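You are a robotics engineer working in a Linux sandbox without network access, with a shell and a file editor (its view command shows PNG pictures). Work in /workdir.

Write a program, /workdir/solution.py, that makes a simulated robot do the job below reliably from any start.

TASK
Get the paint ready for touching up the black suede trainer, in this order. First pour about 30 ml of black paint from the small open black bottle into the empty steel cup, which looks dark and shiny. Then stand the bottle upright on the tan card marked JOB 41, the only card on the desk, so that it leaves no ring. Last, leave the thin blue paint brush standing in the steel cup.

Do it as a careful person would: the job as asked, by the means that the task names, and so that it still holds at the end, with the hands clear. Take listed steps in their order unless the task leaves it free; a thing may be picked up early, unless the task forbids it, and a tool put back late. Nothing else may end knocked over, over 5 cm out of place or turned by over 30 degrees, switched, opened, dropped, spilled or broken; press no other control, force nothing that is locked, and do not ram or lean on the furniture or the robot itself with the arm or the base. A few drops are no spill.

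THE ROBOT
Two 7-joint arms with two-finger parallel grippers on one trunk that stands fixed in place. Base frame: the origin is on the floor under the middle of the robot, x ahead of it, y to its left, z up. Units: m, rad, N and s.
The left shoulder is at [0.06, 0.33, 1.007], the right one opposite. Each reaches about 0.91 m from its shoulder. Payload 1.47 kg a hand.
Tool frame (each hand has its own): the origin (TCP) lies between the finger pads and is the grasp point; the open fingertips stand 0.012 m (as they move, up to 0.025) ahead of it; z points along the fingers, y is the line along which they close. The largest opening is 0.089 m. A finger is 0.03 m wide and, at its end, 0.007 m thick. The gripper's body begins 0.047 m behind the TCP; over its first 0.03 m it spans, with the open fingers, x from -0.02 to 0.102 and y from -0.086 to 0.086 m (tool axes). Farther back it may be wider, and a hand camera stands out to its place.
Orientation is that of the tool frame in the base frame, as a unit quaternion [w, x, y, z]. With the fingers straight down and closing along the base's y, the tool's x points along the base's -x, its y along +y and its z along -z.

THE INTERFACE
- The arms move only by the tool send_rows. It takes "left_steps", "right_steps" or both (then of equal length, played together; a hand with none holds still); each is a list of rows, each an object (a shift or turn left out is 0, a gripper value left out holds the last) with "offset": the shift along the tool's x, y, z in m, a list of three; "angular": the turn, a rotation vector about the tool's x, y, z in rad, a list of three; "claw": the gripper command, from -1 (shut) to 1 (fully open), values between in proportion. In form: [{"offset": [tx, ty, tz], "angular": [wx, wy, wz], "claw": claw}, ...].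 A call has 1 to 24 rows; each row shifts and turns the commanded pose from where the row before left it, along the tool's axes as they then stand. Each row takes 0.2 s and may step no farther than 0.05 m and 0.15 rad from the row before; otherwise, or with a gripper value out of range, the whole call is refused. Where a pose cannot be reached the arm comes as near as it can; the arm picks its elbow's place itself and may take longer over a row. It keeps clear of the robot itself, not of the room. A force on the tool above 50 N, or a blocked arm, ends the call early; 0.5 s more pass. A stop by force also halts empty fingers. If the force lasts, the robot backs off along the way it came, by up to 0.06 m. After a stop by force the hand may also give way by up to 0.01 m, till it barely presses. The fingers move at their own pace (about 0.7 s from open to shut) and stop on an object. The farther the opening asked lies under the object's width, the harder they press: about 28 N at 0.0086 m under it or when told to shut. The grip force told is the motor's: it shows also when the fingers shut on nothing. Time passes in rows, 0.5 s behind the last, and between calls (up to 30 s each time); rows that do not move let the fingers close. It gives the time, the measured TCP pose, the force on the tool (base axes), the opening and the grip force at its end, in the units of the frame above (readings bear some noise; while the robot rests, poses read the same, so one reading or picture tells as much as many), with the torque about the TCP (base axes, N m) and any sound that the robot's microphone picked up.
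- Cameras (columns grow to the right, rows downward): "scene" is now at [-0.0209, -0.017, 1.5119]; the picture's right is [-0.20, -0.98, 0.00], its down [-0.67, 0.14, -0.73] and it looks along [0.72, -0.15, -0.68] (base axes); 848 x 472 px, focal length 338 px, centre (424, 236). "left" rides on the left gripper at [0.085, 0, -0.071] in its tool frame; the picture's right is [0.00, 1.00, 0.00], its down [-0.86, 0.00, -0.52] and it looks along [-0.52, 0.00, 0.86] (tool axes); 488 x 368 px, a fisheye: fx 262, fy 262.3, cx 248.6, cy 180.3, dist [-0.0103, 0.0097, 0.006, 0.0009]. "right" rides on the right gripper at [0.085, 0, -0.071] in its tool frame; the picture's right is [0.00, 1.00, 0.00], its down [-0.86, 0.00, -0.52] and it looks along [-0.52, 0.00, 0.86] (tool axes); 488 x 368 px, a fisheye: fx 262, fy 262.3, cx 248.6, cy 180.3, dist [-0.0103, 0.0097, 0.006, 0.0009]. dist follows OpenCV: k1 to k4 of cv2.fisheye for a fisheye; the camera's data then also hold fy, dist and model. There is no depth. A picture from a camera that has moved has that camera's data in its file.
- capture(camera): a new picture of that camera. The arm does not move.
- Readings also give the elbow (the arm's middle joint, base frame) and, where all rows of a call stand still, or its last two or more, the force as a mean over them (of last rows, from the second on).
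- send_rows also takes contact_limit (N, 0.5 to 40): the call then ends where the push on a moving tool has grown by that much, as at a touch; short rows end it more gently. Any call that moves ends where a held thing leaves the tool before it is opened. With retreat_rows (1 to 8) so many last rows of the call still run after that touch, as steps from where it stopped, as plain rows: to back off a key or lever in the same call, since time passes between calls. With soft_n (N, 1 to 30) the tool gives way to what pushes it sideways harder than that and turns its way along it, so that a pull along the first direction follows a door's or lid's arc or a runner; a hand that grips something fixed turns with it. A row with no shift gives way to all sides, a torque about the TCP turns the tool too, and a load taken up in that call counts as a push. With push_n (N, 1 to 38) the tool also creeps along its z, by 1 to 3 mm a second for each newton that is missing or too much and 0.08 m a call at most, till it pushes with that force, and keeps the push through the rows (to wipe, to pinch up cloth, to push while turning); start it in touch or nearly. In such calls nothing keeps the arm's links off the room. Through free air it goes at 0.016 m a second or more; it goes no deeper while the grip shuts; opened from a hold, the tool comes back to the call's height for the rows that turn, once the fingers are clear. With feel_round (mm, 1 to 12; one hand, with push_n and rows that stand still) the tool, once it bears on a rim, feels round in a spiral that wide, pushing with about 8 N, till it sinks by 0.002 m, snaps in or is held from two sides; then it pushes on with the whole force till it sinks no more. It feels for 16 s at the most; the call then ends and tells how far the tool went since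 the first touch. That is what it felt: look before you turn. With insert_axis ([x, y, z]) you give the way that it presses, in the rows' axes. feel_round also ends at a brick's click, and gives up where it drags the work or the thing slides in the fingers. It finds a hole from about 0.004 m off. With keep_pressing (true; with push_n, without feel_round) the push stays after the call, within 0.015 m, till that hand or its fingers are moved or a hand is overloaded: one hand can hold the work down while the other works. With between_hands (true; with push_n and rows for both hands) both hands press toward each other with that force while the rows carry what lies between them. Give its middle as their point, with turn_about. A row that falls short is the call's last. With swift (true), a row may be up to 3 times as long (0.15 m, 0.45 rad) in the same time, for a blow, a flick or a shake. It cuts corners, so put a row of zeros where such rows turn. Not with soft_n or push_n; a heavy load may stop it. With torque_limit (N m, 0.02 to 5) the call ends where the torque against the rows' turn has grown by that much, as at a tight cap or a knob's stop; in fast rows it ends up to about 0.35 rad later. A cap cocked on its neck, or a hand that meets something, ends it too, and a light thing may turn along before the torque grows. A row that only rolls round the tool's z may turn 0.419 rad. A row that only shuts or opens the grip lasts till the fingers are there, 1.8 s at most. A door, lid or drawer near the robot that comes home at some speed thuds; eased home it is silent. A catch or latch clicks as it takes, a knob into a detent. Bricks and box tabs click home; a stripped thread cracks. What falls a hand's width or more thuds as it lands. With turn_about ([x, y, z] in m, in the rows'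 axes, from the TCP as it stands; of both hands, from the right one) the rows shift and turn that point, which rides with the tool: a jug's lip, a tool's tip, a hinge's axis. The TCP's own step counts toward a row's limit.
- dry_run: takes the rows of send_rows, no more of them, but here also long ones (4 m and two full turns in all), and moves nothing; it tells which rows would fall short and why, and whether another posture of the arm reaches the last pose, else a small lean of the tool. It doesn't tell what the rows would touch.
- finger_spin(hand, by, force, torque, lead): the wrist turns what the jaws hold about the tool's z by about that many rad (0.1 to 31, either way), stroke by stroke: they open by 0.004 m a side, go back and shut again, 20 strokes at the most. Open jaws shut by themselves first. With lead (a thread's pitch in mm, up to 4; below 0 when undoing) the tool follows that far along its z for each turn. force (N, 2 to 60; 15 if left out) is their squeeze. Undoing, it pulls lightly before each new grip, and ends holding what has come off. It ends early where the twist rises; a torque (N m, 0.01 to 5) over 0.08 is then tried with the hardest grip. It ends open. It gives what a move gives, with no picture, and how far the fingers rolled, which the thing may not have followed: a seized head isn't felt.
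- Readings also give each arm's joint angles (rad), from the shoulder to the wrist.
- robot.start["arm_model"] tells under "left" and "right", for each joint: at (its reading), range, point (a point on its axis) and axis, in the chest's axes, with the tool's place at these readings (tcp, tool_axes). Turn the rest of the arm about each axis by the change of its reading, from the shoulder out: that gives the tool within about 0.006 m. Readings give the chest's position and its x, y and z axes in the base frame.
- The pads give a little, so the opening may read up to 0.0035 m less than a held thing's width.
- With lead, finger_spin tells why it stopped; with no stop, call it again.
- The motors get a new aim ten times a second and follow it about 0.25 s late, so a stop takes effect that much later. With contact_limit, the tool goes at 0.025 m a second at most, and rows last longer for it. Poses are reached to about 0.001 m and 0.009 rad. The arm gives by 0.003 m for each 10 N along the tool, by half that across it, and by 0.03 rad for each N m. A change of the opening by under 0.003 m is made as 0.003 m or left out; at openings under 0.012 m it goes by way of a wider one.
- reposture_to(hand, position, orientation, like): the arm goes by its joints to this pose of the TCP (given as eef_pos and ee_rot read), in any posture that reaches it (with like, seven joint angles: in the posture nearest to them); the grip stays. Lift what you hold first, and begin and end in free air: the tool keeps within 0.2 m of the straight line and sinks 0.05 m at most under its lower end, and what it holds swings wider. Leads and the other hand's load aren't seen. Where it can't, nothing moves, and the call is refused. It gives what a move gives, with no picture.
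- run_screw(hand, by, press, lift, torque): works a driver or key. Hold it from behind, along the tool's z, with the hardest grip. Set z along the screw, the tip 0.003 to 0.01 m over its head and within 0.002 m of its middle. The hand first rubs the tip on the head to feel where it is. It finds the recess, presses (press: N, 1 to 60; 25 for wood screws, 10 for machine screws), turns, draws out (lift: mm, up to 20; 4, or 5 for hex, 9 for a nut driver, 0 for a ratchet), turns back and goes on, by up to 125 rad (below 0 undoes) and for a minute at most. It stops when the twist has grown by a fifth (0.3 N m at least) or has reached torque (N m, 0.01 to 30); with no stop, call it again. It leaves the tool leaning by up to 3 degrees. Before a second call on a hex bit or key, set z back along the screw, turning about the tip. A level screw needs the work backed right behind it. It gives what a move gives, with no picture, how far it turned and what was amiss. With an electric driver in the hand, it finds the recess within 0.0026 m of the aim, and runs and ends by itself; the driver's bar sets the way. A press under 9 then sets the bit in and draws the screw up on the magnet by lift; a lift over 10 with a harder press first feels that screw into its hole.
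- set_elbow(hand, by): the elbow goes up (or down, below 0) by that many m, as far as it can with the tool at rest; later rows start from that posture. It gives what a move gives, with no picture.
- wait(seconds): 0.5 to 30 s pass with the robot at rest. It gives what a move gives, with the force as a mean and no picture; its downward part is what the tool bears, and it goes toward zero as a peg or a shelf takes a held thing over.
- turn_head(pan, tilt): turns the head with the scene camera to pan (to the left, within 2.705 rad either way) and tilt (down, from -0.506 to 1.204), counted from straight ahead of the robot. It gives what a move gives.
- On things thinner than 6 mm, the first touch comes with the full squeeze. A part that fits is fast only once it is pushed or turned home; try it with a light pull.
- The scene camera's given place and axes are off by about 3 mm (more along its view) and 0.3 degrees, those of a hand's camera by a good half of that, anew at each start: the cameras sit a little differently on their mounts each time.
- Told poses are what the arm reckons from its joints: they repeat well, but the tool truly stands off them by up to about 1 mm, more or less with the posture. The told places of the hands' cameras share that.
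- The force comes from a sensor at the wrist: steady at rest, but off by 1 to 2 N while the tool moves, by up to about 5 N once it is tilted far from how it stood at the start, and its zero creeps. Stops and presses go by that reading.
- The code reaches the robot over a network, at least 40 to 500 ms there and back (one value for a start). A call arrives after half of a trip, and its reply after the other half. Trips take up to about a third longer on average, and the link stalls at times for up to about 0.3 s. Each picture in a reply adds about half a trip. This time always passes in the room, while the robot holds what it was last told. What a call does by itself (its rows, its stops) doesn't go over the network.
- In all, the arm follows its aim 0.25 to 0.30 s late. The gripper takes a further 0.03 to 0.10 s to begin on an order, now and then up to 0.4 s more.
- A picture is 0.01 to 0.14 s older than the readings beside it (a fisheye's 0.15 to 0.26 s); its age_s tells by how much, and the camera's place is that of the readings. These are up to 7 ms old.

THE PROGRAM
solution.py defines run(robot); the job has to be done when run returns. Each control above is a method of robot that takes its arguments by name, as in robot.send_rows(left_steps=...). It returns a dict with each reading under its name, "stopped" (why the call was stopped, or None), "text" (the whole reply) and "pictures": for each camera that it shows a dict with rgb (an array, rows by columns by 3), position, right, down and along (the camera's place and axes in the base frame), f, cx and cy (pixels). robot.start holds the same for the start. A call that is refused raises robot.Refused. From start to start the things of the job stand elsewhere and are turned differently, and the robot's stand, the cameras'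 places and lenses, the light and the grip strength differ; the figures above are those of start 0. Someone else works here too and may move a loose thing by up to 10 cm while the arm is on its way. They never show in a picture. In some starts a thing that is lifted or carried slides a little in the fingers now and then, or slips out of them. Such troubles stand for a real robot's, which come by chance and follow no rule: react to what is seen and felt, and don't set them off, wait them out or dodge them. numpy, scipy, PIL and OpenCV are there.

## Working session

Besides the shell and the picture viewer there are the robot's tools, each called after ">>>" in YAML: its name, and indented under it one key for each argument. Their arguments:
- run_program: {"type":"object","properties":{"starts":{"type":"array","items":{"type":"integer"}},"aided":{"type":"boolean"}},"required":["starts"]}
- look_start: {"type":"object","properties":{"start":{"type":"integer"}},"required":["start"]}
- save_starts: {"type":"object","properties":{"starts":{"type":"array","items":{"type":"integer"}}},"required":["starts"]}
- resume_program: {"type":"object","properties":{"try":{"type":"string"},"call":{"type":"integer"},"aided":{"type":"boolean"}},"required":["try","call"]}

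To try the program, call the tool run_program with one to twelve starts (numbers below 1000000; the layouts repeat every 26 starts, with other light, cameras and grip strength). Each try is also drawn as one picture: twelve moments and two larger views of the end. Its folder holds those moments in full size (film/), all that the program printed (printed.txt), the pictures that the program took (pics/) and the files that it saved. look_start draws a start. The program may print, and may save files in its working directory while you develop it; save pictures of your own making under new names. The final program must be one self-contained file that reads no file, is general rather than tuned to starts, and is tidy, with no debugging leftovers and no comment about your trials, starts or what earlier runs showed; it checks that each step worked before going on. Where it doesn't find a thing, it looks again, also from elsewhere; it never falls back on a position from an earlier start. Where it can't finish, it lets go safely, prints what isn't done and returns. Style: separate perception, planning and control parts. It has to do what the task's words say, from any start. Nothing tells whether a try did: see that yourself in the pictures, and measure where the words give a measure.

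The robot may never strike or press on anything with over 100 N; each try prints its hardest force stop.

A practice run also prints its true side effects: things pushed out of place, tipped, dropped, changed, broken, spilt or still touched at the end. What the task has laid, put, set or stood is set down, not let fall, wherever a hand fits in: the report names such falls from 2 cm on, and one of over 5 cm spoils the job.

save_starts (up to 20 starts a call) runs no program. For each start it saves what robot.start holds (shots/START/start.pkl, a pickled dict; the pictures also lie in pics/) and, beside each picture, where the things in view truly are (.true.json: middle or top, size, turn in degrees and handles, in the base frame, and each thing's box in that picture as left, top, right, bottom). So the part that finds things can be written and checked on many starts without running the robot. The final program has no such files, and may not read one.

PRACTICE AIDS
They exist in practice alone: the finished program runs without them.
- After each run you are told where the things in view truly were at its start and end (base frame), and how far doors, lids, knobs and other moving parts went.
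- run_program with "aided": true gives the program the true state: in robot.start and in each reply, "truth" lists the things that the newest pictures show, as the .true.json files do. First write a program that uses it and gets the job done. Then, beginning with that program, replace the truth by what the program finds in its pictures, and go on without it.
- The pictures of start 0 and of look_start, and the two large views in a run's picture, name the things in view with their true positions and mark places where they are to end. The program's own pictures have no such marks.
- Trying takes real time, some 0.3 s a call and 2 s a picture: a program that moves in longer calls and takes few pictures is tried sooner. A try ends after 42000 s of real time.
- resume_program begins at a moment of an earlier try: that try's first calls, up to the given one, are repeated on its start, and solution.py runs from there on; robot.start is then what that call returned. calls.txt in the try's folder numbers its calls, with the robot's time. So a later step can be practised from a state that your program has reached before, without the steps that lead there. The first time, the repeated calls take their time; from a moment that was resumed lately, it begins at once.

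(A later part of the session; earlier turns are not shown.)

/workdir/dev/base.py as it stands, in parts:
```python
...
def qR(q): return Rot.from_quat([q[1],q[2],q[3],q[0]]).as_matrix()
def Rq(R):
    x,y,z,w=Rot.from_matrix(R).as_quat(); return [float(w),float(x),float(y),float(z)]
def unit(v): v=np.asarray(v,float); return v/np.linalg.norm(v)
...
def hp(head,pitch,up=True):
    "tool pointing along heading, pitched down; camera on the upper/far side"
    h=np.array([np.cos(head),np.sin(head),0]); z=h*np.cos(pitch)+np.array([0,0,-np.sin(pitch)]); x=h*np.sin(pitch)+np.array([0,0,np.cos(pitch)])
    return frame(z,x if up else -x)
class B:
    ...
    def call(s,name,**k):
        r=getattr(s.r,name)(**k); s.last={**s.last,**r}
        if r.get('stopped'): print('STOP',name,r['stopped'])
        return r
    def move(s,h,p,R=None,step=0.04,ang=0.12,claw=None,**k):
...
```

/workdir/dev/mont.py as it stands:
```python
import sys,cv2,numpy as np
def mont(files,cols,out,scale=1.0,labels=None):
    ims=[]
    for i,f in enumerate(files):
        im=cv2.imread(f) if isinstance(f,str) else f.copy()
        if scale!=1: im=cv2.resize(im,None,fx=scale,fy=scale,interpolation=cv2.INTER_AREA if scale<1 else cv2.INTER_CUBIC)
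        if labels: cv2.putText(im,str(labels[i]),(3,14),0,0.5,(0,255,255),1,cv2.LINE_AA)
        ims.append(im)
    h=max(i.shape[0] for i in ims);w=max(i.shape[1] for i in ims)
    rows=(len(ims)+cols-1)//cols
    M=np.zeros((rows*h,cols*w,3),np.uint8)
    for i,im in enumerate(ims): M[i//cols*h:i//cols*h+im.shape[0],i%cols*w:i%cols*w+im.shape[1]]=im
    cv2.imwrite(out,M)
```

```bash
cd /workdir; cat dev/base.py dev/kin.py > dev/lib.py; cat >> dev/lib.py <<'E'
r_=np.radians
def claw(w): return float(np.clip(2*w/0.0888-1,-1,1))
def look_R(d,up=(0,0,1)):
    "tool orientation whose camera looks along d with picture-up toward up"
    a=unit(d); dn=-unit(np.asarray(up,float)-a*np.dot(up,a)); r=np.cross(dn,a)
    M=np.array([[0,1,0],[-0.8562,0,-0.5165],[-0.5165,0,0.8562]])
    return Rot.from_matrix(np.c_[r,dn,a]@M).as_matrix()
CAM=np.array([0.085,0,-0.071])
class B2(B):
    def __init__(s,robot):
        B.__init__(s,robot)
        try: s.T={t['name']:t for t in robot.start['truth']}
        except KeyError: s.T={}
    def rep(s,h,p,R,like=None):
        k={'like':list(like)} if like is not None else {}
        r=s.call('reposture_to',hand=h,position=list(map(float,p)),orientation=Rq(R),**k); print('rep',h,r[h+'_eef_pos'],r[h+'_joint angles'],r['time_s']); return r
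    def grip(s,h,c):
        r=s.call('send_rows',**{h+'_steps':[{'claw':c}]}); print('grip',h,r[h+'_gripper_width'],r[h+'_grasp_force']); return r
    def weigh(s,h,t=5,n=1):
        for i in range(n):
            r=s.call('wait',seconds=t); print('  w',r['time_s'],r['left_mean force'],r['right_mean force'])
        return r[h+'_mean force'][2]
    def snap(s,c,name):
        r=s.call('capture',camera=c); pickle.dump({k:v for k,v in s.last.items()},open(name+'.pkl','wb')); return r['pictures'][c]
    def look(s,h,eye,at,up=(0,0,1),rep=False):
        R=look_R(np.asarray(at)-eye,up); p=np.asarray(eye)-R@CAM
        return s.rep(h,p,R) if rep else s.move(h,p,R)
    def tr(s,n):
        for t in s.last.get('truth',[]):
            if t['name']==n: return t
E
cat dev/lib.py > solution.py; cat >> solution.py <<'E'
def run(robot):
    b=B2(robot); T=b.T
    bot=np.array(T['black paint bottle']['centre']); cup=np.array(T['steel cup']['centre'])
    R=hp(r_(5),r_(60))
    b.rep('left',bot+[-0.1,0,0.25],R,[0,0,0,1.5,0,1,0])
    b.rep('right',[0.45,-0.25,1.05],hp(r_(60),r_(50)),[0,0,0,1.5,0,1,0])
    g=np.r_[bot[:2],0.742]
    b.move('left',g-R[:,2]*0.12); b.snap('left','a1')
    b.move('left',g-R[:,2]*0.06); b.snap('left','a2')
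    b.move('left',g,step=0.01); b.snap('left','a3')
    b.weigh('left',5,3)
    b.grip('left',-1); b.snap('left','a4')
    b.move('left',g+[0,0,0.03],step=0.01); b.weigh('left',5,3); print(b.tr('black paint bottle'))
    b.move('left',g+[-0.05,0,0.2],step=0.02); 
    P=np.array([0.55,0.12,0.98])
    b.move('left',P,hp(0,r_(60)),step=0.02); b.snap('left','a5'); print(b.tr('black paint bottle'))
    b.look('right',P+[-0.03,-0.24,0.03],P+[-0.03,0,0.03]); b.snap('right','b1')
    b.look('right',P+[0,-0.16,0.03],P+[0,0,0.0]); b.snap('right','b2')
    b.look('right',P+[0,-0.24,0.03],P+[0,0,0.0])
    b.move('left',P,hp(r_(-75),r_(60)),step=0.02,ang=0.06); b.snap('right','b3');b.snap('scene','b4')
    b.weigh('left',1,10);b.weigh('left',10,12)
E
```

```text
(no output)
```

>>> run_program:
  starts: [0]
  aided: true

```text
start 0: the program ran to its end; ended at 209 s after 50 calls; force stops 0; side effects: black paint is still touched; picture: runs/005_start0/film.png
truly, at the start (base frame, m): black paint bottle middle [0.544, 0.384, 0.737], turned 101.0 degrees; steel cup middle [0.73, -0.335, 0.746], turned 158.0 degrees; job board middle [0.826, -0.113, 0.701], turned 148.0 degrees; paint brush middle [0.558, 0.117, 0.712], turned 131.0 degrees; suede trainer middle [0.569, -0.075, 0.756], turned 125.0 degrees; black paint cap middle [0.49, 0.215, 0.709], turned 15.0 degrees
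truly, at the end (base frame, m): black paint bottle middle [0.55, 0.12, 0.976], turned 21.0 degrees; steel cup middle [0.73, -0.335, 0.746], turned 158.0 degrees; job board middle [0.826, -0.113, 0.701], turned 148.0 degrees; paint brush middle [0.558, 0.117, 0.712], turned 131.0 degrees; suede trainer middle [0.569, -0.075, 0.756], turned 125.0 degrees; ticket button middle [0.754, 0.048, 0.801], slid to -0.0 (shut 0.0, open 0.002); phone middle [0.554, 0.135, 0.704], turned 1.0 degrees; padlock key ring middle [0.564, 0.2, 0.712], turned to -3.8 degrees (shut -120.0, open 120.0); padlock key middle [0.582, 0.199, 0.713], turned to -0.0 degrees (shut 0.0, open 90.0); empty sachet middle [0.615, 0.136, 0.701], its own corners [[0.6, 0.113, 0.7], [0.63, 0.114, 0.7], [0.629, 0.159, 0.7], [0.599, 0.158, 0.7]], 100% lying open; padlock middle [0.632, 0.197, 0.711], turned -3.0 degrees; black paint cap middle [0.49, 0.215, 0.709], turned 15.0 degrees; ticket printer middle [0.726, 0.078, 0.751], turned 0.0 degrees; key ring middle [0.565, 0.234, 0.703], turned to -1.2 degrees (shut -20.0, open 150.0); motorbike key middle [0.51, 0.243, 0.705], turned 170.0 degrees; brass key middle [0.565, 0.259, 0.706], turned to -0.0 degrees (shut -100.0, open 100.0)
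truly, parts that move: brass key turns from -100 (shut) to 100 (open) degrees: -0 at the start, -0 to -0 on the way, -0 at the end; padlock key turns from 0 (shut) to 90 (open) degrees: -0 at the start, -0 to -0 on the way, -0 at the end; lock button slides from 0 (shut) to 1 (open) mm: -0 at the start, -0 to -0 on the way, -0 at the end; unlock button slides from 0 (shut) to 1 (open) mm: -0 at the start, -0 to -0 on the way, -0 at the end; find button slides from 0 (shut) to 1 (open) mm: -0 at the start, -0 to -0 on the way, -0 at the end; drawer key turns from -100 (shut) to 100 (open) degrees: 0 at the start, 0 to 0 on the way, 0 at the end; key ring turns from -20 (shut) to 150 (open) degrees: -1.2 at the start, -1.2 to -1.2 on the way, -1.2 at the end; phone side button slides from 0 (shut) to 1 (open) mm: -0 at the start, -0 to -0 on the way, -0 at the end
-0.04]
  w 27.4 [0.25, 0.49, 0.85] [0.26, 0.21, -0.05]
grip left 0.0476 27.6
move left [0.544 0.384 0.772] err [ 0.0002 -0.0003  0.0002] 0.0 t 30.9 q [-0.623, 0.447, 0.7, 2.484, 0.918, -0.384, -0.927]
  w 36.5 [0.24, 0.55, -0.01] [0.23, 0.21, -0.07]
  w 42.2 [0.25, 0.52, -0.07] [0.26, 0.19, -0.07]
  w 47.8 [0.26, 0.51, -0.06] [0.29, 0.2, -0.1]
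{'name': 'black paint bottle', 'centre': [0.544, 0.384, 0.768], 'size': [0.048, 0.048, 0.074], 'yaw': 101.0, 'tilt': 0, 'foot_top_z': [0.731, 0.805]}
move left [0.494 0.384 0.942] err [-0.0004  0.0001  0.0001] 0.002 t 50.4 q [0.082, -0.361, -0.234, 2.69, -0.171, 0.284, 0.079]
move left [0.55 0.12 0.98] err [-0.0001  0.0001 -0.0011] 0.0016 t 53.8 q [0.126, -0.072, 0.321, 2.262, -0.414, 0.508, 0.77]
{'name': 'black paint bottle', 'centre': [0.55, 0.12, 0.975], 'size': [0.048, 0.048, 0.074], 'yaw': 96.0, 'tilt': 0, 'foot_top_z': [0.938, 1.012]}
move right [ 0.52  -0.015  0.974] err [-0.0002  0.0004  0.    ] 0.0067 t 57.3 q [2.129, -1.997, -1.7, 2.115, 0.414, 0.616, -2.257]
move right [0.55  0.056 0.955] err [0.0003 0.0002 0.0001] 0.0063 t 58.6 q [2.391, -1.766, -1.677, 1.948, 0.628, 0.52, -2.361]
move right [ 0.55  -0.021  0.961] err [-0.0015 -0.0002  0.0011] 0.0124 t 59.8 q [2.183, -1.744, -1.728, 2.03, 0.593, 0.663, -2.293]
move left [0.55 0.12 0.98] err [0.0008 0.0004 0.0003] 0.0018 t 64.9 q [0.248, 0.035, 0.009, 2.075, 0.613, 0.852, -1.422]
  w 66.9 [-1.08, -0.1, -0.63] [0.49, 0.35, 0.17]
  w 68.5 [-1.11, -0.09, -0.6] [0.49, 0.37, 0.17]
  w 70.1 [-1.11, -0.08, -0.58] [0.46, 0.36, 0.18]
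  w 71.8 [-1.1, -0.08, -0.58] [0.45, 0.34, 0.16]
  w 73.4 [-1.09, -0.11, -0.58] [0.43, 0.35, 0.16]
  w 75.0 [-1.11, -0.11, -0.57] [0.45, 0.35, 0.16]
  w 76.6 [-1.11, -0.09, -0.57] [0.44, 0.36, 0.15]
  w 78.2 [-1.12, -0.09, -0.57] [0.44, 0.36, 0.16]
  w 79.9 [-1.11, -0.09, -0.6] [0.47, 0.36, 0.18]
  w 81.5 [-1.11, -0.1, -0.61] [0.45, 0.38, 0.17]
  w 92.1 [-1.07, -0.08, -0.61] [0.45, 0.4, 0.14]
  w 102.7 [-0.95, -0.03, -0.64] [0.45, 0.39, 0.13]
  w 113.3 [-0.9, 0.03, -0.61] [0.46, 0.38, 0.12]
  w 124.0 [-0.87, 0.02, -0.58] [0.46, 0.37, 0.11]
  w 134.6 [-0.83, 0.01, -0.55] [0.46, 0.4, 0.1]
  w 145.2 [-0.75, -0.01, -0.57] [0.43, 0.41, 0.1]
  w 155.8 [-0.74, -0.06, -0.67] [0.45, 0.42, 0.09]
  w 166.5 [-0.78, -0.06, -0.69] [0.51, 0.42, 0.12]
  w 177.1 [-0.78, -0.06, -0.71] [0.51, 0.38, 0.16]
  w 187.7 [-0.76, -0.07, -0.71] [0.47, 0.35, 0.21]
  w 198.3 [-0.78, -0.03, -0.79] [0.49, 0.32, 0.21]
  w 208.9 [-0.73, 0.0, -0.82] [0.54, 0.34, 0.22]
```

```bash
cd /workdir; head -14 runs/005_start0/printed.txt | cut -c1-200; ls runs/005_start0 runs/005_start0/pics | tr '\n' ' '; cat > dev/mp.py <<'E'
import sys,glob; sys.path.insert(0,'dev')
from mont import *
run=glob.glob(f'runs/{sys.argv[1]}*')[0]; sel=eval('slice(%s)'%sys.argv[2].replace(':',',')) if ':' in sys.argv[2] else None
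fs=[f for f in sorted(glob.glob(run+'/pics/*.png'),key=lambda f:(int(f.split('/')[-1].split('_')[0]),f))]
fs=fs[sel] if sel else [fs[int(i)] for i in sys.argv[2].split(',')]
g=float(sys.argv[5]) if len(sys.argv)>5 else 1
ims=[(255*(cv2.imread(f)/255.)**g).astype(np.uint8) for f in fs]
mont(ims,int(sys.argv[3]),'dev/m.png',float(sys.argv[4]),[f.split('/')[-1] for f in fs])
E
python3 dev/mp.py 005 3:11 3 1.25 0.7
```

```text
rep left [0.4436, 0.3845, 0.9862] [-0.946, -0.86, 0.738, 2.69, 0.941, 0.796, -0.737] 3.1
rep right [0.4502, -0.25, 1.0507] [0.812, -0.77, -0.737, 2.52, 0.073, 0.787, -0.963] 5.6
move left [0.484 0.379 0.846] err [ 0.0004 -0.0011  0.001 ] 0.0 t 7.1 q [-1.086, -0.106, 1.19, 2.67, 1.255, -0.01, -1.042]
move left [0.514 0.381 0.794] err [-0.0002  0.0007 -0.0004] 0.0019 t 8.3 q [-0.766, 0.312, 0.845, 2.608, 0.913, -0.347, -0.878]
move left [0.544 0.384 0.742] err [ 0.      0.0007 -0.0005] 0.0019 t 10.4 q [-0.667, 0.595, 0.726, 2.468, 0.817, -0.501, -0.904]
  w 16.2 [0.22, 0.39, 0.88] [0.24, 0.23, -0.06]
  w 21.8 [0.21, 0.46, 0.87] [0.26, 0.21, -0.04]
  w 27.4 [0.25, 0.49, 0.85] [0.26, 0.21, -0.05]
grip left 0.0476 27.6
move left [0.544 0.384 0.772] err [ 0.0002 -0.0003  0.0002] 0.0 t 30.9 q [-0.623, 0.447, 0.7, 2.484, 0.918, -0.384, -0.927]
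  w 36.5 [0.24, 0.55, -0.01] [0.23, 0.21, -0.07]
  w 42.2 [0.25, 0.52, -0.07] [0.26, 0.19, -0.07]
  w 47.8 [0.26, 0.51, -0.06] [0.29, 0.2, -0.1]
{'name': 'black paint bottle', 'centre': [0.544, 0.384, 0.768], 'size': [0.048, 0.048, 0.074], 'yaw': 101.0, 'tilt': 0, 'foot_top_z': [0.731, 0.805]}
runs/005_start0: a1.pkl a2.pkl a3.pkl a4.pkl a5.pkl b1.pkl b2.pkl b3.pkl b4.pkl calls.txt film film.png pics printed.txt solution.py  runs/005_start0/pics: 000_left.json 000_left.png 000_right.json 000_right.png 000_scene.json 000_scene.png 005_left.json 005_left.png 007_left.json 007_left.png 009_left.json 009_left.png 017_left.json 017_left.png 028_left.json 028_left.png 030_right.json 030_right.png 032_right.json 032_right.png 037_right.json 037_right.png 038_scene.json 038_scene.png 
```

View /workdir/dev/m.png

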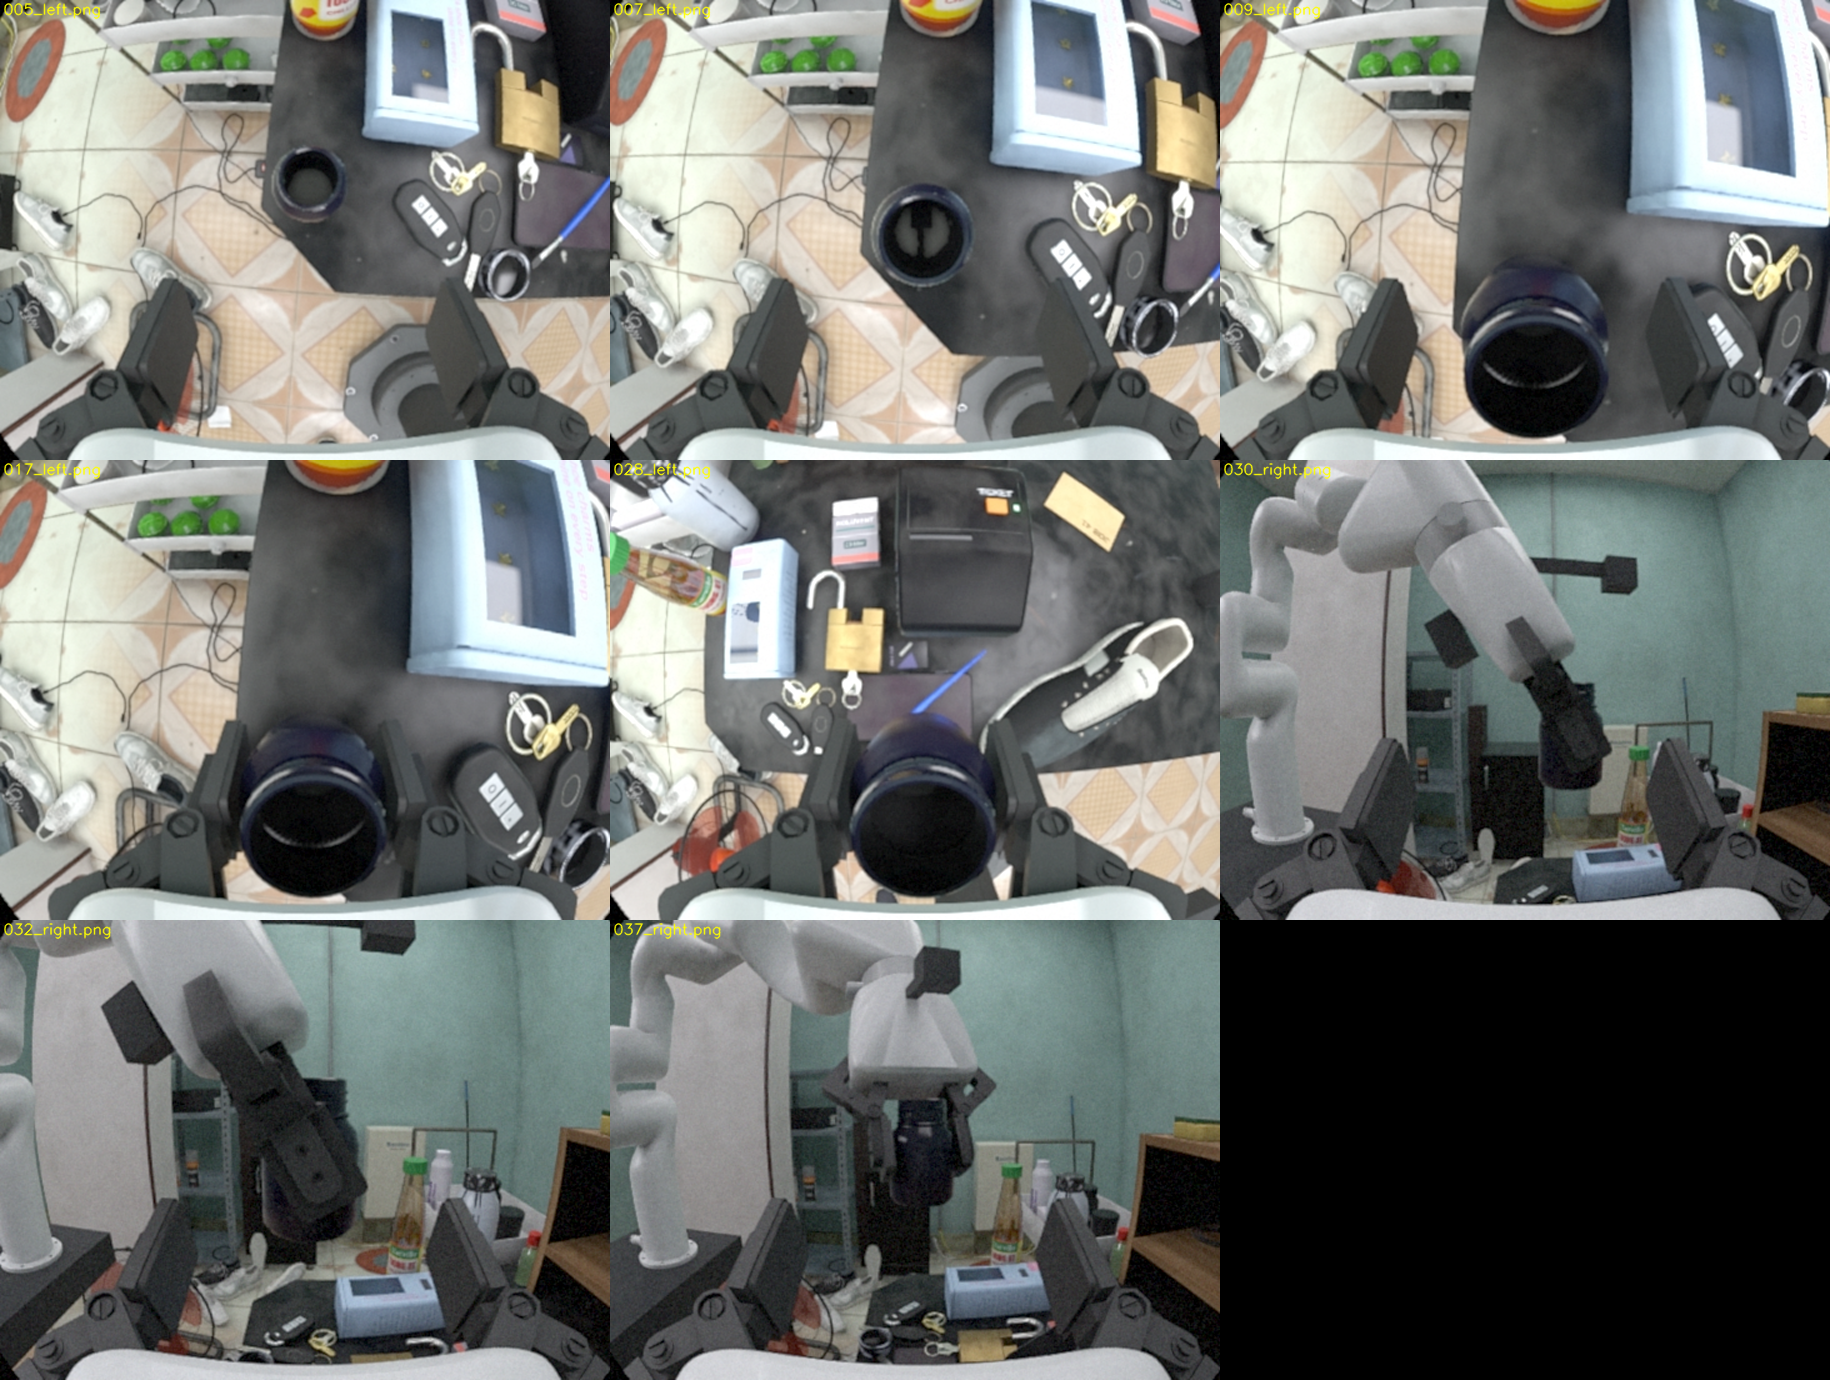

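```bash
cd /workdir; cat > dev/cam.py <<'E'
import numpy as np,cv2,json,pickle
class View:
    def __init__(s,d):
        s.rgb=d['rgb']; s.p=np.array(d['position'],float); s.R=np.array([d['right'],d['down'],d['along']],float)
        s.f=np.array([d['f'],d.get('fy',d['f'])]); s.c=np.array([d['cx'],d['cy']]); s.k=np.array(d['dist']) if 'dist' in d else None
    def project(s,P):
        v=(np.asarray(P,float)-s.p)@s.R.T
        if s.k is None: return v[...,:2]/v[...,2:]*s.f+s.c
        r=np.hypot(v[...,0],v[...,1])+1e-12; t=np.arctan2(r,v[...,2]); t2=t*t; k=s.k
        return v[...,:2]*(t*(1+t2*(k[0]+t2*(k[1]+t2*(k[2]+t2*k[3]))))/r)[...,None]*s.f+s.c
    def ray(s,uv):
        x=(np.asarray(uv,float)-s.c)/s.f
        if s.k is None: v=np.concatenate([x,np.ones_like(x[...,:1])],-1)
        else:
            d=np.linalg.norm(x,axis=-1)+1e-12; t=d.copy(); k=s.k
            for _ in range(8): t2=t*t; t=d/(1+t2*(k[0]+t2*(k[1]+t2*(k[2]+t2*k[3]))))
            v=np.concatenate([x*(np.sin(t)/d)[...,None],np.cos(t)[...,None]],-1)
        v=v@s.R; return v/np.linalg.norm(v,axis=-1,keepdims=True)
    def plane(s,o,u,v,ur,vr,res):
        a=np.arange(*ur,res); b=np.arange(*vr,res); P=np.asarray(o)+a[None,:,None]*np.asarray(u)+b[:,None,None]*np.asarray(v)
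        uv=s.project(P).astype(np.float32); return cv2.remap(s.rgb,uv[...,0],uv[...,1],cv2.INTER_CUBIC)
def load(png):
    d=json.load(open(png[:-4]+'.json')); d['rgb']=cv2.imread(png)[...,::-1].copy(); return View(d)
def gridded(im,ur,vr,res,g=0.6,step=0.01):
    im=(255*(im[...,::-1]/255.)**g).astype(np.uint8).copy(); o=im.copy()
    for a in np.arange(np.ceil(ur[0]/step),ur[1]/step):
        x=int(round((a*step-ur[0])/res)); cv2.line(o,(x,0),(x,9999),(0,255,255) if a%5==0 else (0,160,0),1)
    for a in np.arange(np.ceil(vr[0]/step),vr[1]/step):
        x=int(round((a*step-vr[0])/res)); cv2.line(o,(0,x),(9999,x),(0,255,255) if a%5==0 else (0,160,0),1)
    im=cv2.addWeighted(im,0.75,o,0.25,0)
    for a in np.arange(np.ceil(ur[0]/step/2)*2,ur[1]/step,2): cv2.putText(im,'%d'%round(a*step*1000),(int((a*step-ur[0])/res)-8,10),0,0.35,(0,0,255))
    for a in np.arange(np.ceil(vr[0]/step/2)*2,vr[1]/step,2): cv2.putText(im,'%d'%round(a*step*1000),(0,int((a*step-vr[0])/res)+4),0,0.35,(0,0,255))
    return im
E
cat > dev/t2.py <<'E'
import sys; sys.path.insert(0,'dev')
from cam import *; from base import *; from mont import *
ims=[]
d=pickle.load(open('runs/005_start0/b1.pkl','rb')); V=View(d['pictures']['right']); p=np.array(d['left_eef_pos']); R=qR(d['left_ee_rot'])
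ur,vr=(-0.11,0.13),(-0.29,0.05)
ims.append(gridded(V.plane(p,R[:,0],R[:,2],ur,vr,0.0005),ur,vr,0.0005))
d=pickle.load(open('runs/005_start0/b3.pkl','rb')); V=View(d['pictures']['right']); p=np.array(d['left_eef_pos']); R=qR(d['left_ee_rot'])
ur,vr=(-0.11,0.11),(-0.29,0.05)
ims.append(gridded(V.plane(p,R[:,1],R[:,2],ur,vr,0.0005),ur,vr,0.0005))
ur,vr=(-0.04,0.04),(-0.09,0.012); u=np.cross([0,0,-1],unit((p-V.p)*[1,1,0]))
ims.append(gridded(V.plane(p-[0,0,0.042],u,[0,0,-1],ur,vr,0.00015),ur,vr,0.00015,0.5))
mont(ims,3,'dev/m.png')
E
python3 dev/t2.py
```

```text
(no output)
```

View /workdir/dev/m.png

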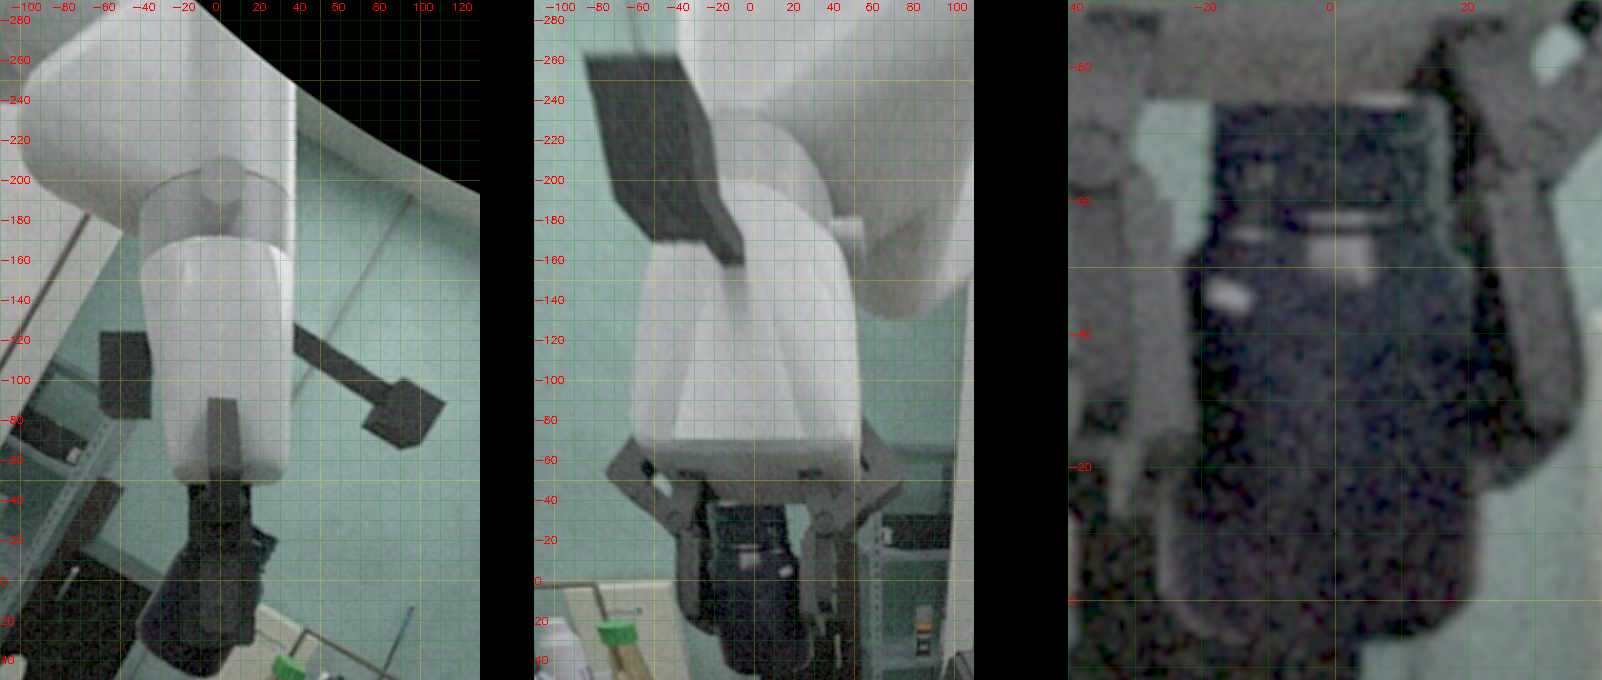

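```bash
cd /workdir; cat dev/lib.py > solution.py; cat >> solution.py <<'E'
def run(robot):
    b=B2(robot); T=b.T
    bot=np.array(T['black paint bottle']['centre']); cup=np.array(T['steel cup']['centre'])
    R=hp(r_(5),r_(65))
    b.rep('left',bot+[-0.1,0,0.25],R,[0,0,0,1.5,0,1,0])
    b.rep('right',[0.5,-0.55,1.05],hp(r_(0),r_(60)),[0,0,0,1.5,0,1,0])
    g=np.r_[bot[:2],0.742]
    b.move('left',g-R[:,2]*0.1); b.move('left',g,step=0.01); b.grip('left',-1)
    b.move('left',g+[0,0,0.03],step=0.01); b.move('left',g+[-0.03,0,0.17],step=0.02)
    S=np.array([0.50,-0.19,0.742]); R=hp(r_(-50),r_(65))
    b.move('left',S+[0,0,0.17],R,step=0.02,ang=0.06); b.move('left',S+[0,0,0.01],step=0.02)
    r=b.move('left',S-[0,0,0.005],step=0.002,contact_limit=3); print(r['left_wrist_force'])
    b.grip('left',1); b.move('left',S-R[:,2]*0.12); b.move('left',[0.45,0.2,1.05])
    print(b.tr('black paint bottle'))
    R=hp(r_(20),r_(45)); g=np.r_[S[:2],0.735]
    b.move('right',g+[0,0,0.25]-R[:,2]*0.08,R);b.move('right',g-R[:,2]*0.08); b.snap('right','r0'); b.move('right',g,step=0.01); b.weigh('right',2); b.grip('right',-1); b.snap('right','r1')
    b.move('right',g+[0,0,0.03],step=0.01); b.weigh('right',2);b.move('right',g+[0,0,0.13],step=0.02)
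    R=hp(0,r_(45))
    lip=R.T@np.array([0.018,0,0.039])
    def look(n):
        b.move('right',np.r_[cup[:2],0.85]+[-0.07,0,0],R,step=0.02,ang=0.08); b.snap('right',n+'r'); b.weigh('right',2)
    look('e')
    b.look('left',np.r_[cup[:2],0.8]+[0.02,0.19,0.12],np.r_[cup[:2],0.8]); b.snap('left','e_l')
    for a in [45,55,60,64,68,72,76]:
        Rt=hp(0,r_(45+a)); L=np.r_[cup[:2],0.792]+[-0.008,0,max(0.02,0.074*np.cos(r_(a))+0.004)]
        b.move('right',L-Rt@lip,Rt,step=0.01,ang=0.04); b.snap('left','p%dl'%a); b.snap('right','p%dr'%a); b.weigh('right',1,3)
    Rt=hp(0,r_(90)); b.move('right',np.r_[cup[:2],0.85]-Rt@lip,Rt,step=0.01,ang=0.08)
    look('f')
    b.move('right',np.r_[cup[:2],0.85]+[-0.05,0,0],R,step=0.02,ang=0.08); b.snap('right','f2')
    b.move('right',[0.45,-0.6,0.95],R,step=0.02,ang=0.08)
    for i,e in enumerate([[0,0.002,0.12],[0,0.04,0.12],[0,0.03,0.2]]):
        b.look('left',np.r_[cup[:2],0.792]+e,np.r_[cup[:2],0.72],up=(0.6,-0.8,0)); b.snap('left','g%d'%i)
E
```

```text
(no output)
```

>>> run_program:
  starts: [7]
  aided: true

```text
start 7: the program ran to its end; ended at 140 s after 87 calls; force stops 0; side effects: black paint is still touched; picture: runs/006_start7/film.png
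truly, at the start (base frame, m): black paint bottle middle [0.53, 0.377, 0.737], turned 164.0 degrees; steel cup middle [0.509, -0.343, 0.746], turned -54.0 degrees; job board middle [0.848, -0.091, 0.701], turned 139.0 degrees; paint brush middle [0.558, 0.117, 0.712], turned 131.0 degrees; suede trainer middle [0.569, -0.075, 0.756], turned 125.0 degrees; black paint cap middle [0.49, 0.215, 0.709], turned 15.0 degrees; phone middle [0.554, 0.135, 0.704], turned 1.0 degrees; motorbike key middle [0.51, 0.243, 0.705], turned 170.0 degrees
truly, at the end (base frame, m): black paint bottle middle [0.442, -0.601, 0.951], turned 89.0 degrees; steel cup middle [0.509, -0.343, 0.746], turned -54.0 degrees; job board middle [0.848, -0.091, 0.701], turned 139.0 degrees; paint brush middle [0.558, 0.117, 0.712], turned 131.0 degrees; suede trainer middle [0.569, -0.075, 0.756], turned 125.0 degrees; ticket button middle [0.754, 0.048, 0.801], slid to -0.0 (shut 0.0, open 0.002); phone middle [0.554, 0.135, 0.704], turned 1.0 degrees; ticket printer middle [0.726, 0.078, 0.751], turned 0.0 degrees; empty sachet middle [0.615, 0.136, 0.701], its own corners [[0.6, 0.113, 0.7], [0.63, 0.114, 0.7], [0.629, 0.159, 0.7], [0.599, 0.158, 0.7]], 100% lying open
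truly, parts that move: brass key turns from -100 (shut) to 100 (open) degrees: -0 at the start, -0 to -0 on the way, -0 at the end; padlock key turns from 0 (shut) to 90 (open) degrees: -0 at the start, -0 to -0 on the way, -0 at the end; padlock shackle turns from 0 (shut) to -180 (open) degrees: -183.6 at the start, -183.6 to -183.6 on the way, -183.6 at the end; find button slides from 0 (shut) to 1 (open) mm: -0 at the start, -0 to -0 on the way, -0 at the end; padlock key ring turns from -120 (shut) to 120 (open) degrees: -3.8 at the start, -3.8 to -3.8 on the way, -3.8 at the end; unlock button slides from 0 (shut) to 1 (open) mm: -0 at the start, -0 to -0 on the way, -0 at the end; lock button slides from 0 (shut) to 1 (open) mm: -0 at the start, -0 to -0 on the way, -0 at the end; key ring turns from -20 (shut) to 150 (open) degrees: -1.2 at the start, -1.2 to -1.2 on the way, -1.2 at the end
.08, -0.77]
  w 90.5 [0.82, -0.36, -0.27] [-0.18, 0.08, -0.78]
  w 92.1 [0.85, -0.36, -0.28] [-0.18, 0.09, -0.78]
move right [ 0.458 -0.343  0.829] err [0.0004 0.0002 0.0006] 0.0088 t 93.3 q [0.681, 1.044, -1.215, 1.679, -2.276, -1.398, 2.384]
  w 95.2 [0.78, -0.27, -0.3] [-0.17, 0.17, -0.77]
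  w 96.8 [0.75, -0.25, -0.27] [-0.17, 0.16, -0.76]
  w 98.4 [0.76, -0.27, -0.28] [-0.17, 0.17, -0.77]
move right [ 0.458 -0.343  0.828] err [-0.0004 -0.0005 -0.0005] 0.0074 t 99.4 q [0.639, 1.103, -1.196, 1.59, -2.299, -1.475, 2.417]
  w 101.2 [0.75, -0.27, -0.28] [-0.17, 0.19, -0.76]
  w 102.8 [0.76, -0.25, -0.29] [-0.17, 0.19, -0.76]
  w 104.4 [0.73, -0.23, -0.27] [-0.16, 0.2, -0.75]
move right [ 0.458 -0.343  0.826] err [0.0005 0.0006 0.0008] 0.0052 t 105.4 q [0.597, 1.148, -1.176, 1.51, -2.309, -1.545, 2.445]
  w 107.2 [0.85, -0.12, -0.08] [-0.25, 0.14, -0.69]
  w 108.8 [0.83, -0.09, -0.07] [-0.27, 0.14, -0.67]
  w 110.4 [0.8, -0.11, -0.08] [-0.26, 0.14, -0.67]
move right [ 0.458 -0.343  0.824] err [-0.0007  0.     -0.0002] 0.0043 t 111.4 q [0.555, 1.204, -1.159, 1.421, -2.323, -1.616, 2.471]
  w 113.2 [0.73, -0.09, 0.01] [-0.23, 0.12, -0.56]
  w 114.8 [0.72, -0.08, 0.02] [-0.24, 0.12, -0.56]
  w 116.4 [0.71, -0.09, 0.0] [-0.24, 0.11, -0.56]
move right [ 0.459 -0.343  0.822] err [0.0009 0.0002 0.0004] 0.0068 t 117.4 q [0.483, 1.208, -1.059, 1.314, -2.4, -1.651, 2.55]
  w 119.3 [0.68, 0.0, -0.02] [-0.3, 0.14, -0.53]
  w 120.9 [0.65, 0.02, -0.02] [-0.29, 0.12, -0.52]
  w 122.5 [0.62, 0.07, -0.03] [-0.28, 0.12, -0.49]
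move right [ 0.469 -0.343  0.835] err [-0.0002 -0.0004 -0.0006] 0.0082 t 124.4 q [0.778, 0.791, -1.201, 1.911, -2.283, -1.08, 2.349]
move right [ 0.439 -0.343  0.85 ] err [0.     0.0001 0.0005] 0.0029 t 127.5 q [1.335, 0.745, -1.649, 2.972, -0.862, -1.037, 0.946]
  w 130.2 [1.04, -0.83, -0.01] [0.24, 0.66, -0.73]
move right [ 0.459 -0.343  0.85 ] err [0.0006 0.     0.    ] 0.0056 t 131.0 q [1.29, 0.726, -1.597, 2.904, -0.859, -0.997, 0.962]
move right [ 0.45 -0.6   0.95] err [-0.0027 -0.0002 -0.0005] 0.005 t 134.6 q [0.187, 0.543, -1.417, 2.251, -1.587, -1.192, 1.031]
move left [ 0.487 -0.313  0.807] err [0.0233 0.0626 0.0183] 0.8342 t 135.9 q [3.061, -1.497, -1.939, 1.728, -0.223, -0.154, -1.18]
move left [ 0.487 -0.296  0.804] err [0.0114 0.023  0.0102] 0.3375 t 138.6 q [3.058, -1.943, -1.513, 1.562, -2.192, 0.67, 0.468]
move left [ 0.487 -0.296  0.885] err [ 0.0113  0.0226 -0.0702] 0.3952 t 139.5 q [3.061, -1.934, -1.511, 1.56, -2.176, 0.681, 0.468]
```

```bash
cd /workdir; grep -n -E "grip|STOP|  w|^\[" runs/006_start7/printed.txt | head -16| cut -c1-200; ls runs/006_start7/pics/*.png | wc -l; python3 dev/mp.py 006 4,5,6,7,8,15,16,19,20,21,22,23 4 1.0 0.7
```

```text
5:grip left 0.0471 27.8
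10:STOP send_rows stopped in row 13 (left hand): the force on the tool changed by as much as was asked; the commanded pose now lies on the row's line, as far along as the tool got
12:[0.7, -0.2, 0.2]
13:grip left 0.0883 0.2
20:  w 59.2 [0.71, -0.12, 0.03] [0.06, 0.45, 0.24]
21:grip right 0.0477 27.7
23:  w 64.8 [0.72, -0.1, -0.05] [0.09, 0.48, -0.77]
26:  w 71.7 [0.14, -0.23, 0.07] [0.13, 0.81, -0.84]
29:  w 82.1 [0.79, -0.4, 0.02] [-0.05, 0.21, -0.74]
30:  w 83.7 [0.79, -0.39, 0.01] [-0.07, 0.2, -0.75]
31:  w 85.3 [0.78, -0.42, 0.01] [-0.09, 0.18, -0.75]
33:  w 89.0 [0.76, -0.41, -0.27] [-0.15, 0.08, -0.77]
34:  w 90.5 [0.82, -0.36, -0.27] [-0.18, 0.08, -0.78]
35:  w 92.1 [0.85, -0.36, -0.28] [-0.18, 0.09, -0.78]
37:  w 95.2 [0.78, -0.27, -0.3] [-0.17, 0.17, -0.77]
38:  w 96.8 [0.75, -0.25, -0.27] [-0.17, 0.16, -0.76]
26
```

View /workdir/dev/m.png

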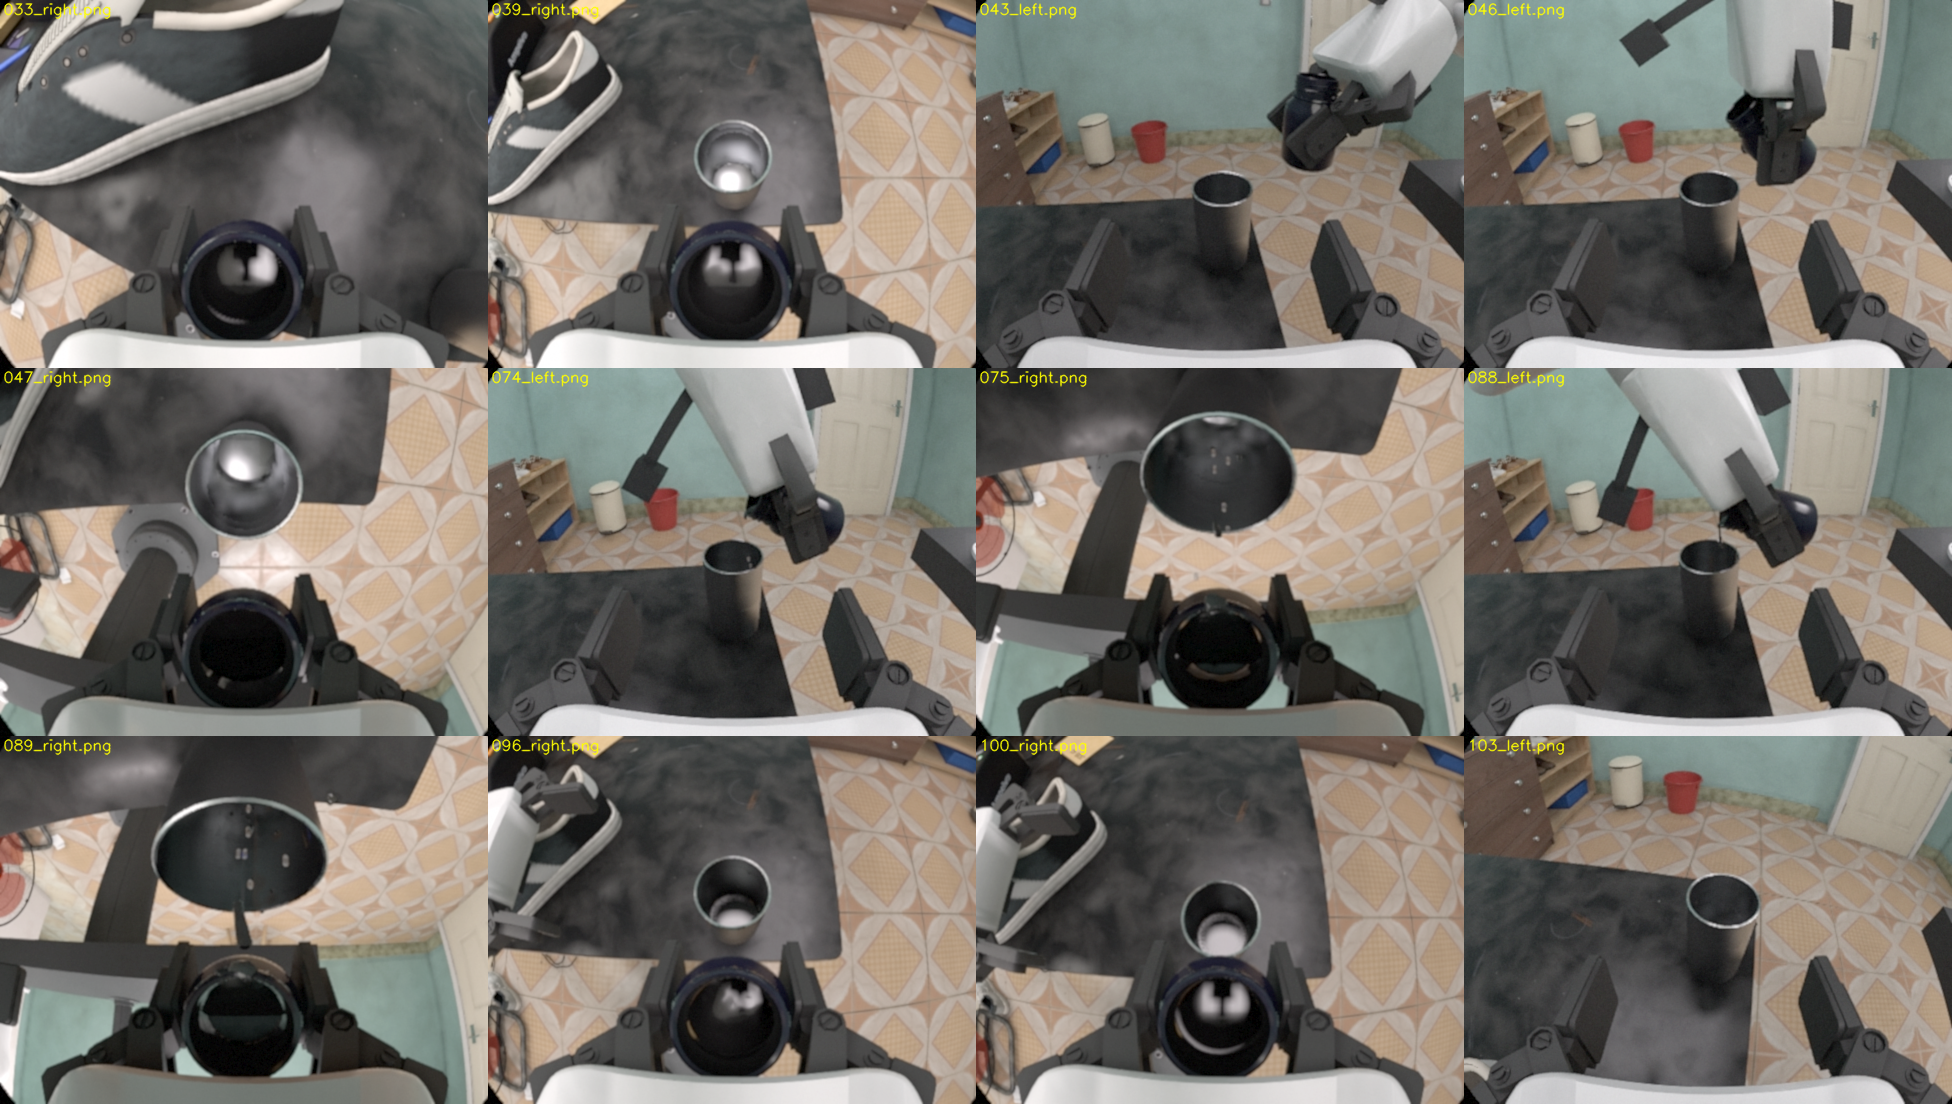

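```bash
cd /workdir; cat > dev/t3.py <<'E'
import sys,glob; sys.path.insert(0,'dev')
from cam import *; from mont import *
P='runs/006_start7/pics/'
ims=[]
def crop(n,c,w,g=0.55,sc=None):
    im=cv2.imread(P+n+'.png')[max(0,c[1]-w):c[1]+w,c[0]-w:c[0]+w]; im=(255*(im/255.)**g).astype(np.uint8)
    return cv2.resize(im,None,fx=200/w,fy=200/w,interpolation=cv2.INTER_CUBIC)
L=[('039_right',(245,160),50),('096_right',(245,160),50),('100_right',(245,182),50),('088_left',(250,170),60),
('033_right',(243,285),70),('039_right',(243,285),70),('100_right',(243,285),70),('047_right',(243,285),70)]
fs=sorted(glob.glob(P+'*right.png')); print([f[-13:-4] for f in fs])
for n in ['054_right','061_right','068_right','075_right','082_right','089_right','096_right']: L.append((n,(243,275),75))
mont([crop(*l) for l in L],5,'dev/m.png',1,[l[0] for l in L])
E
python3 dev/t3.py
```

```text
['000_right', '028_right', '033_right', '039_right', '047_right', '054_right', '061_right', '068_right', '075_right', '082_right', '089_right', '096_right', '100_right']
```

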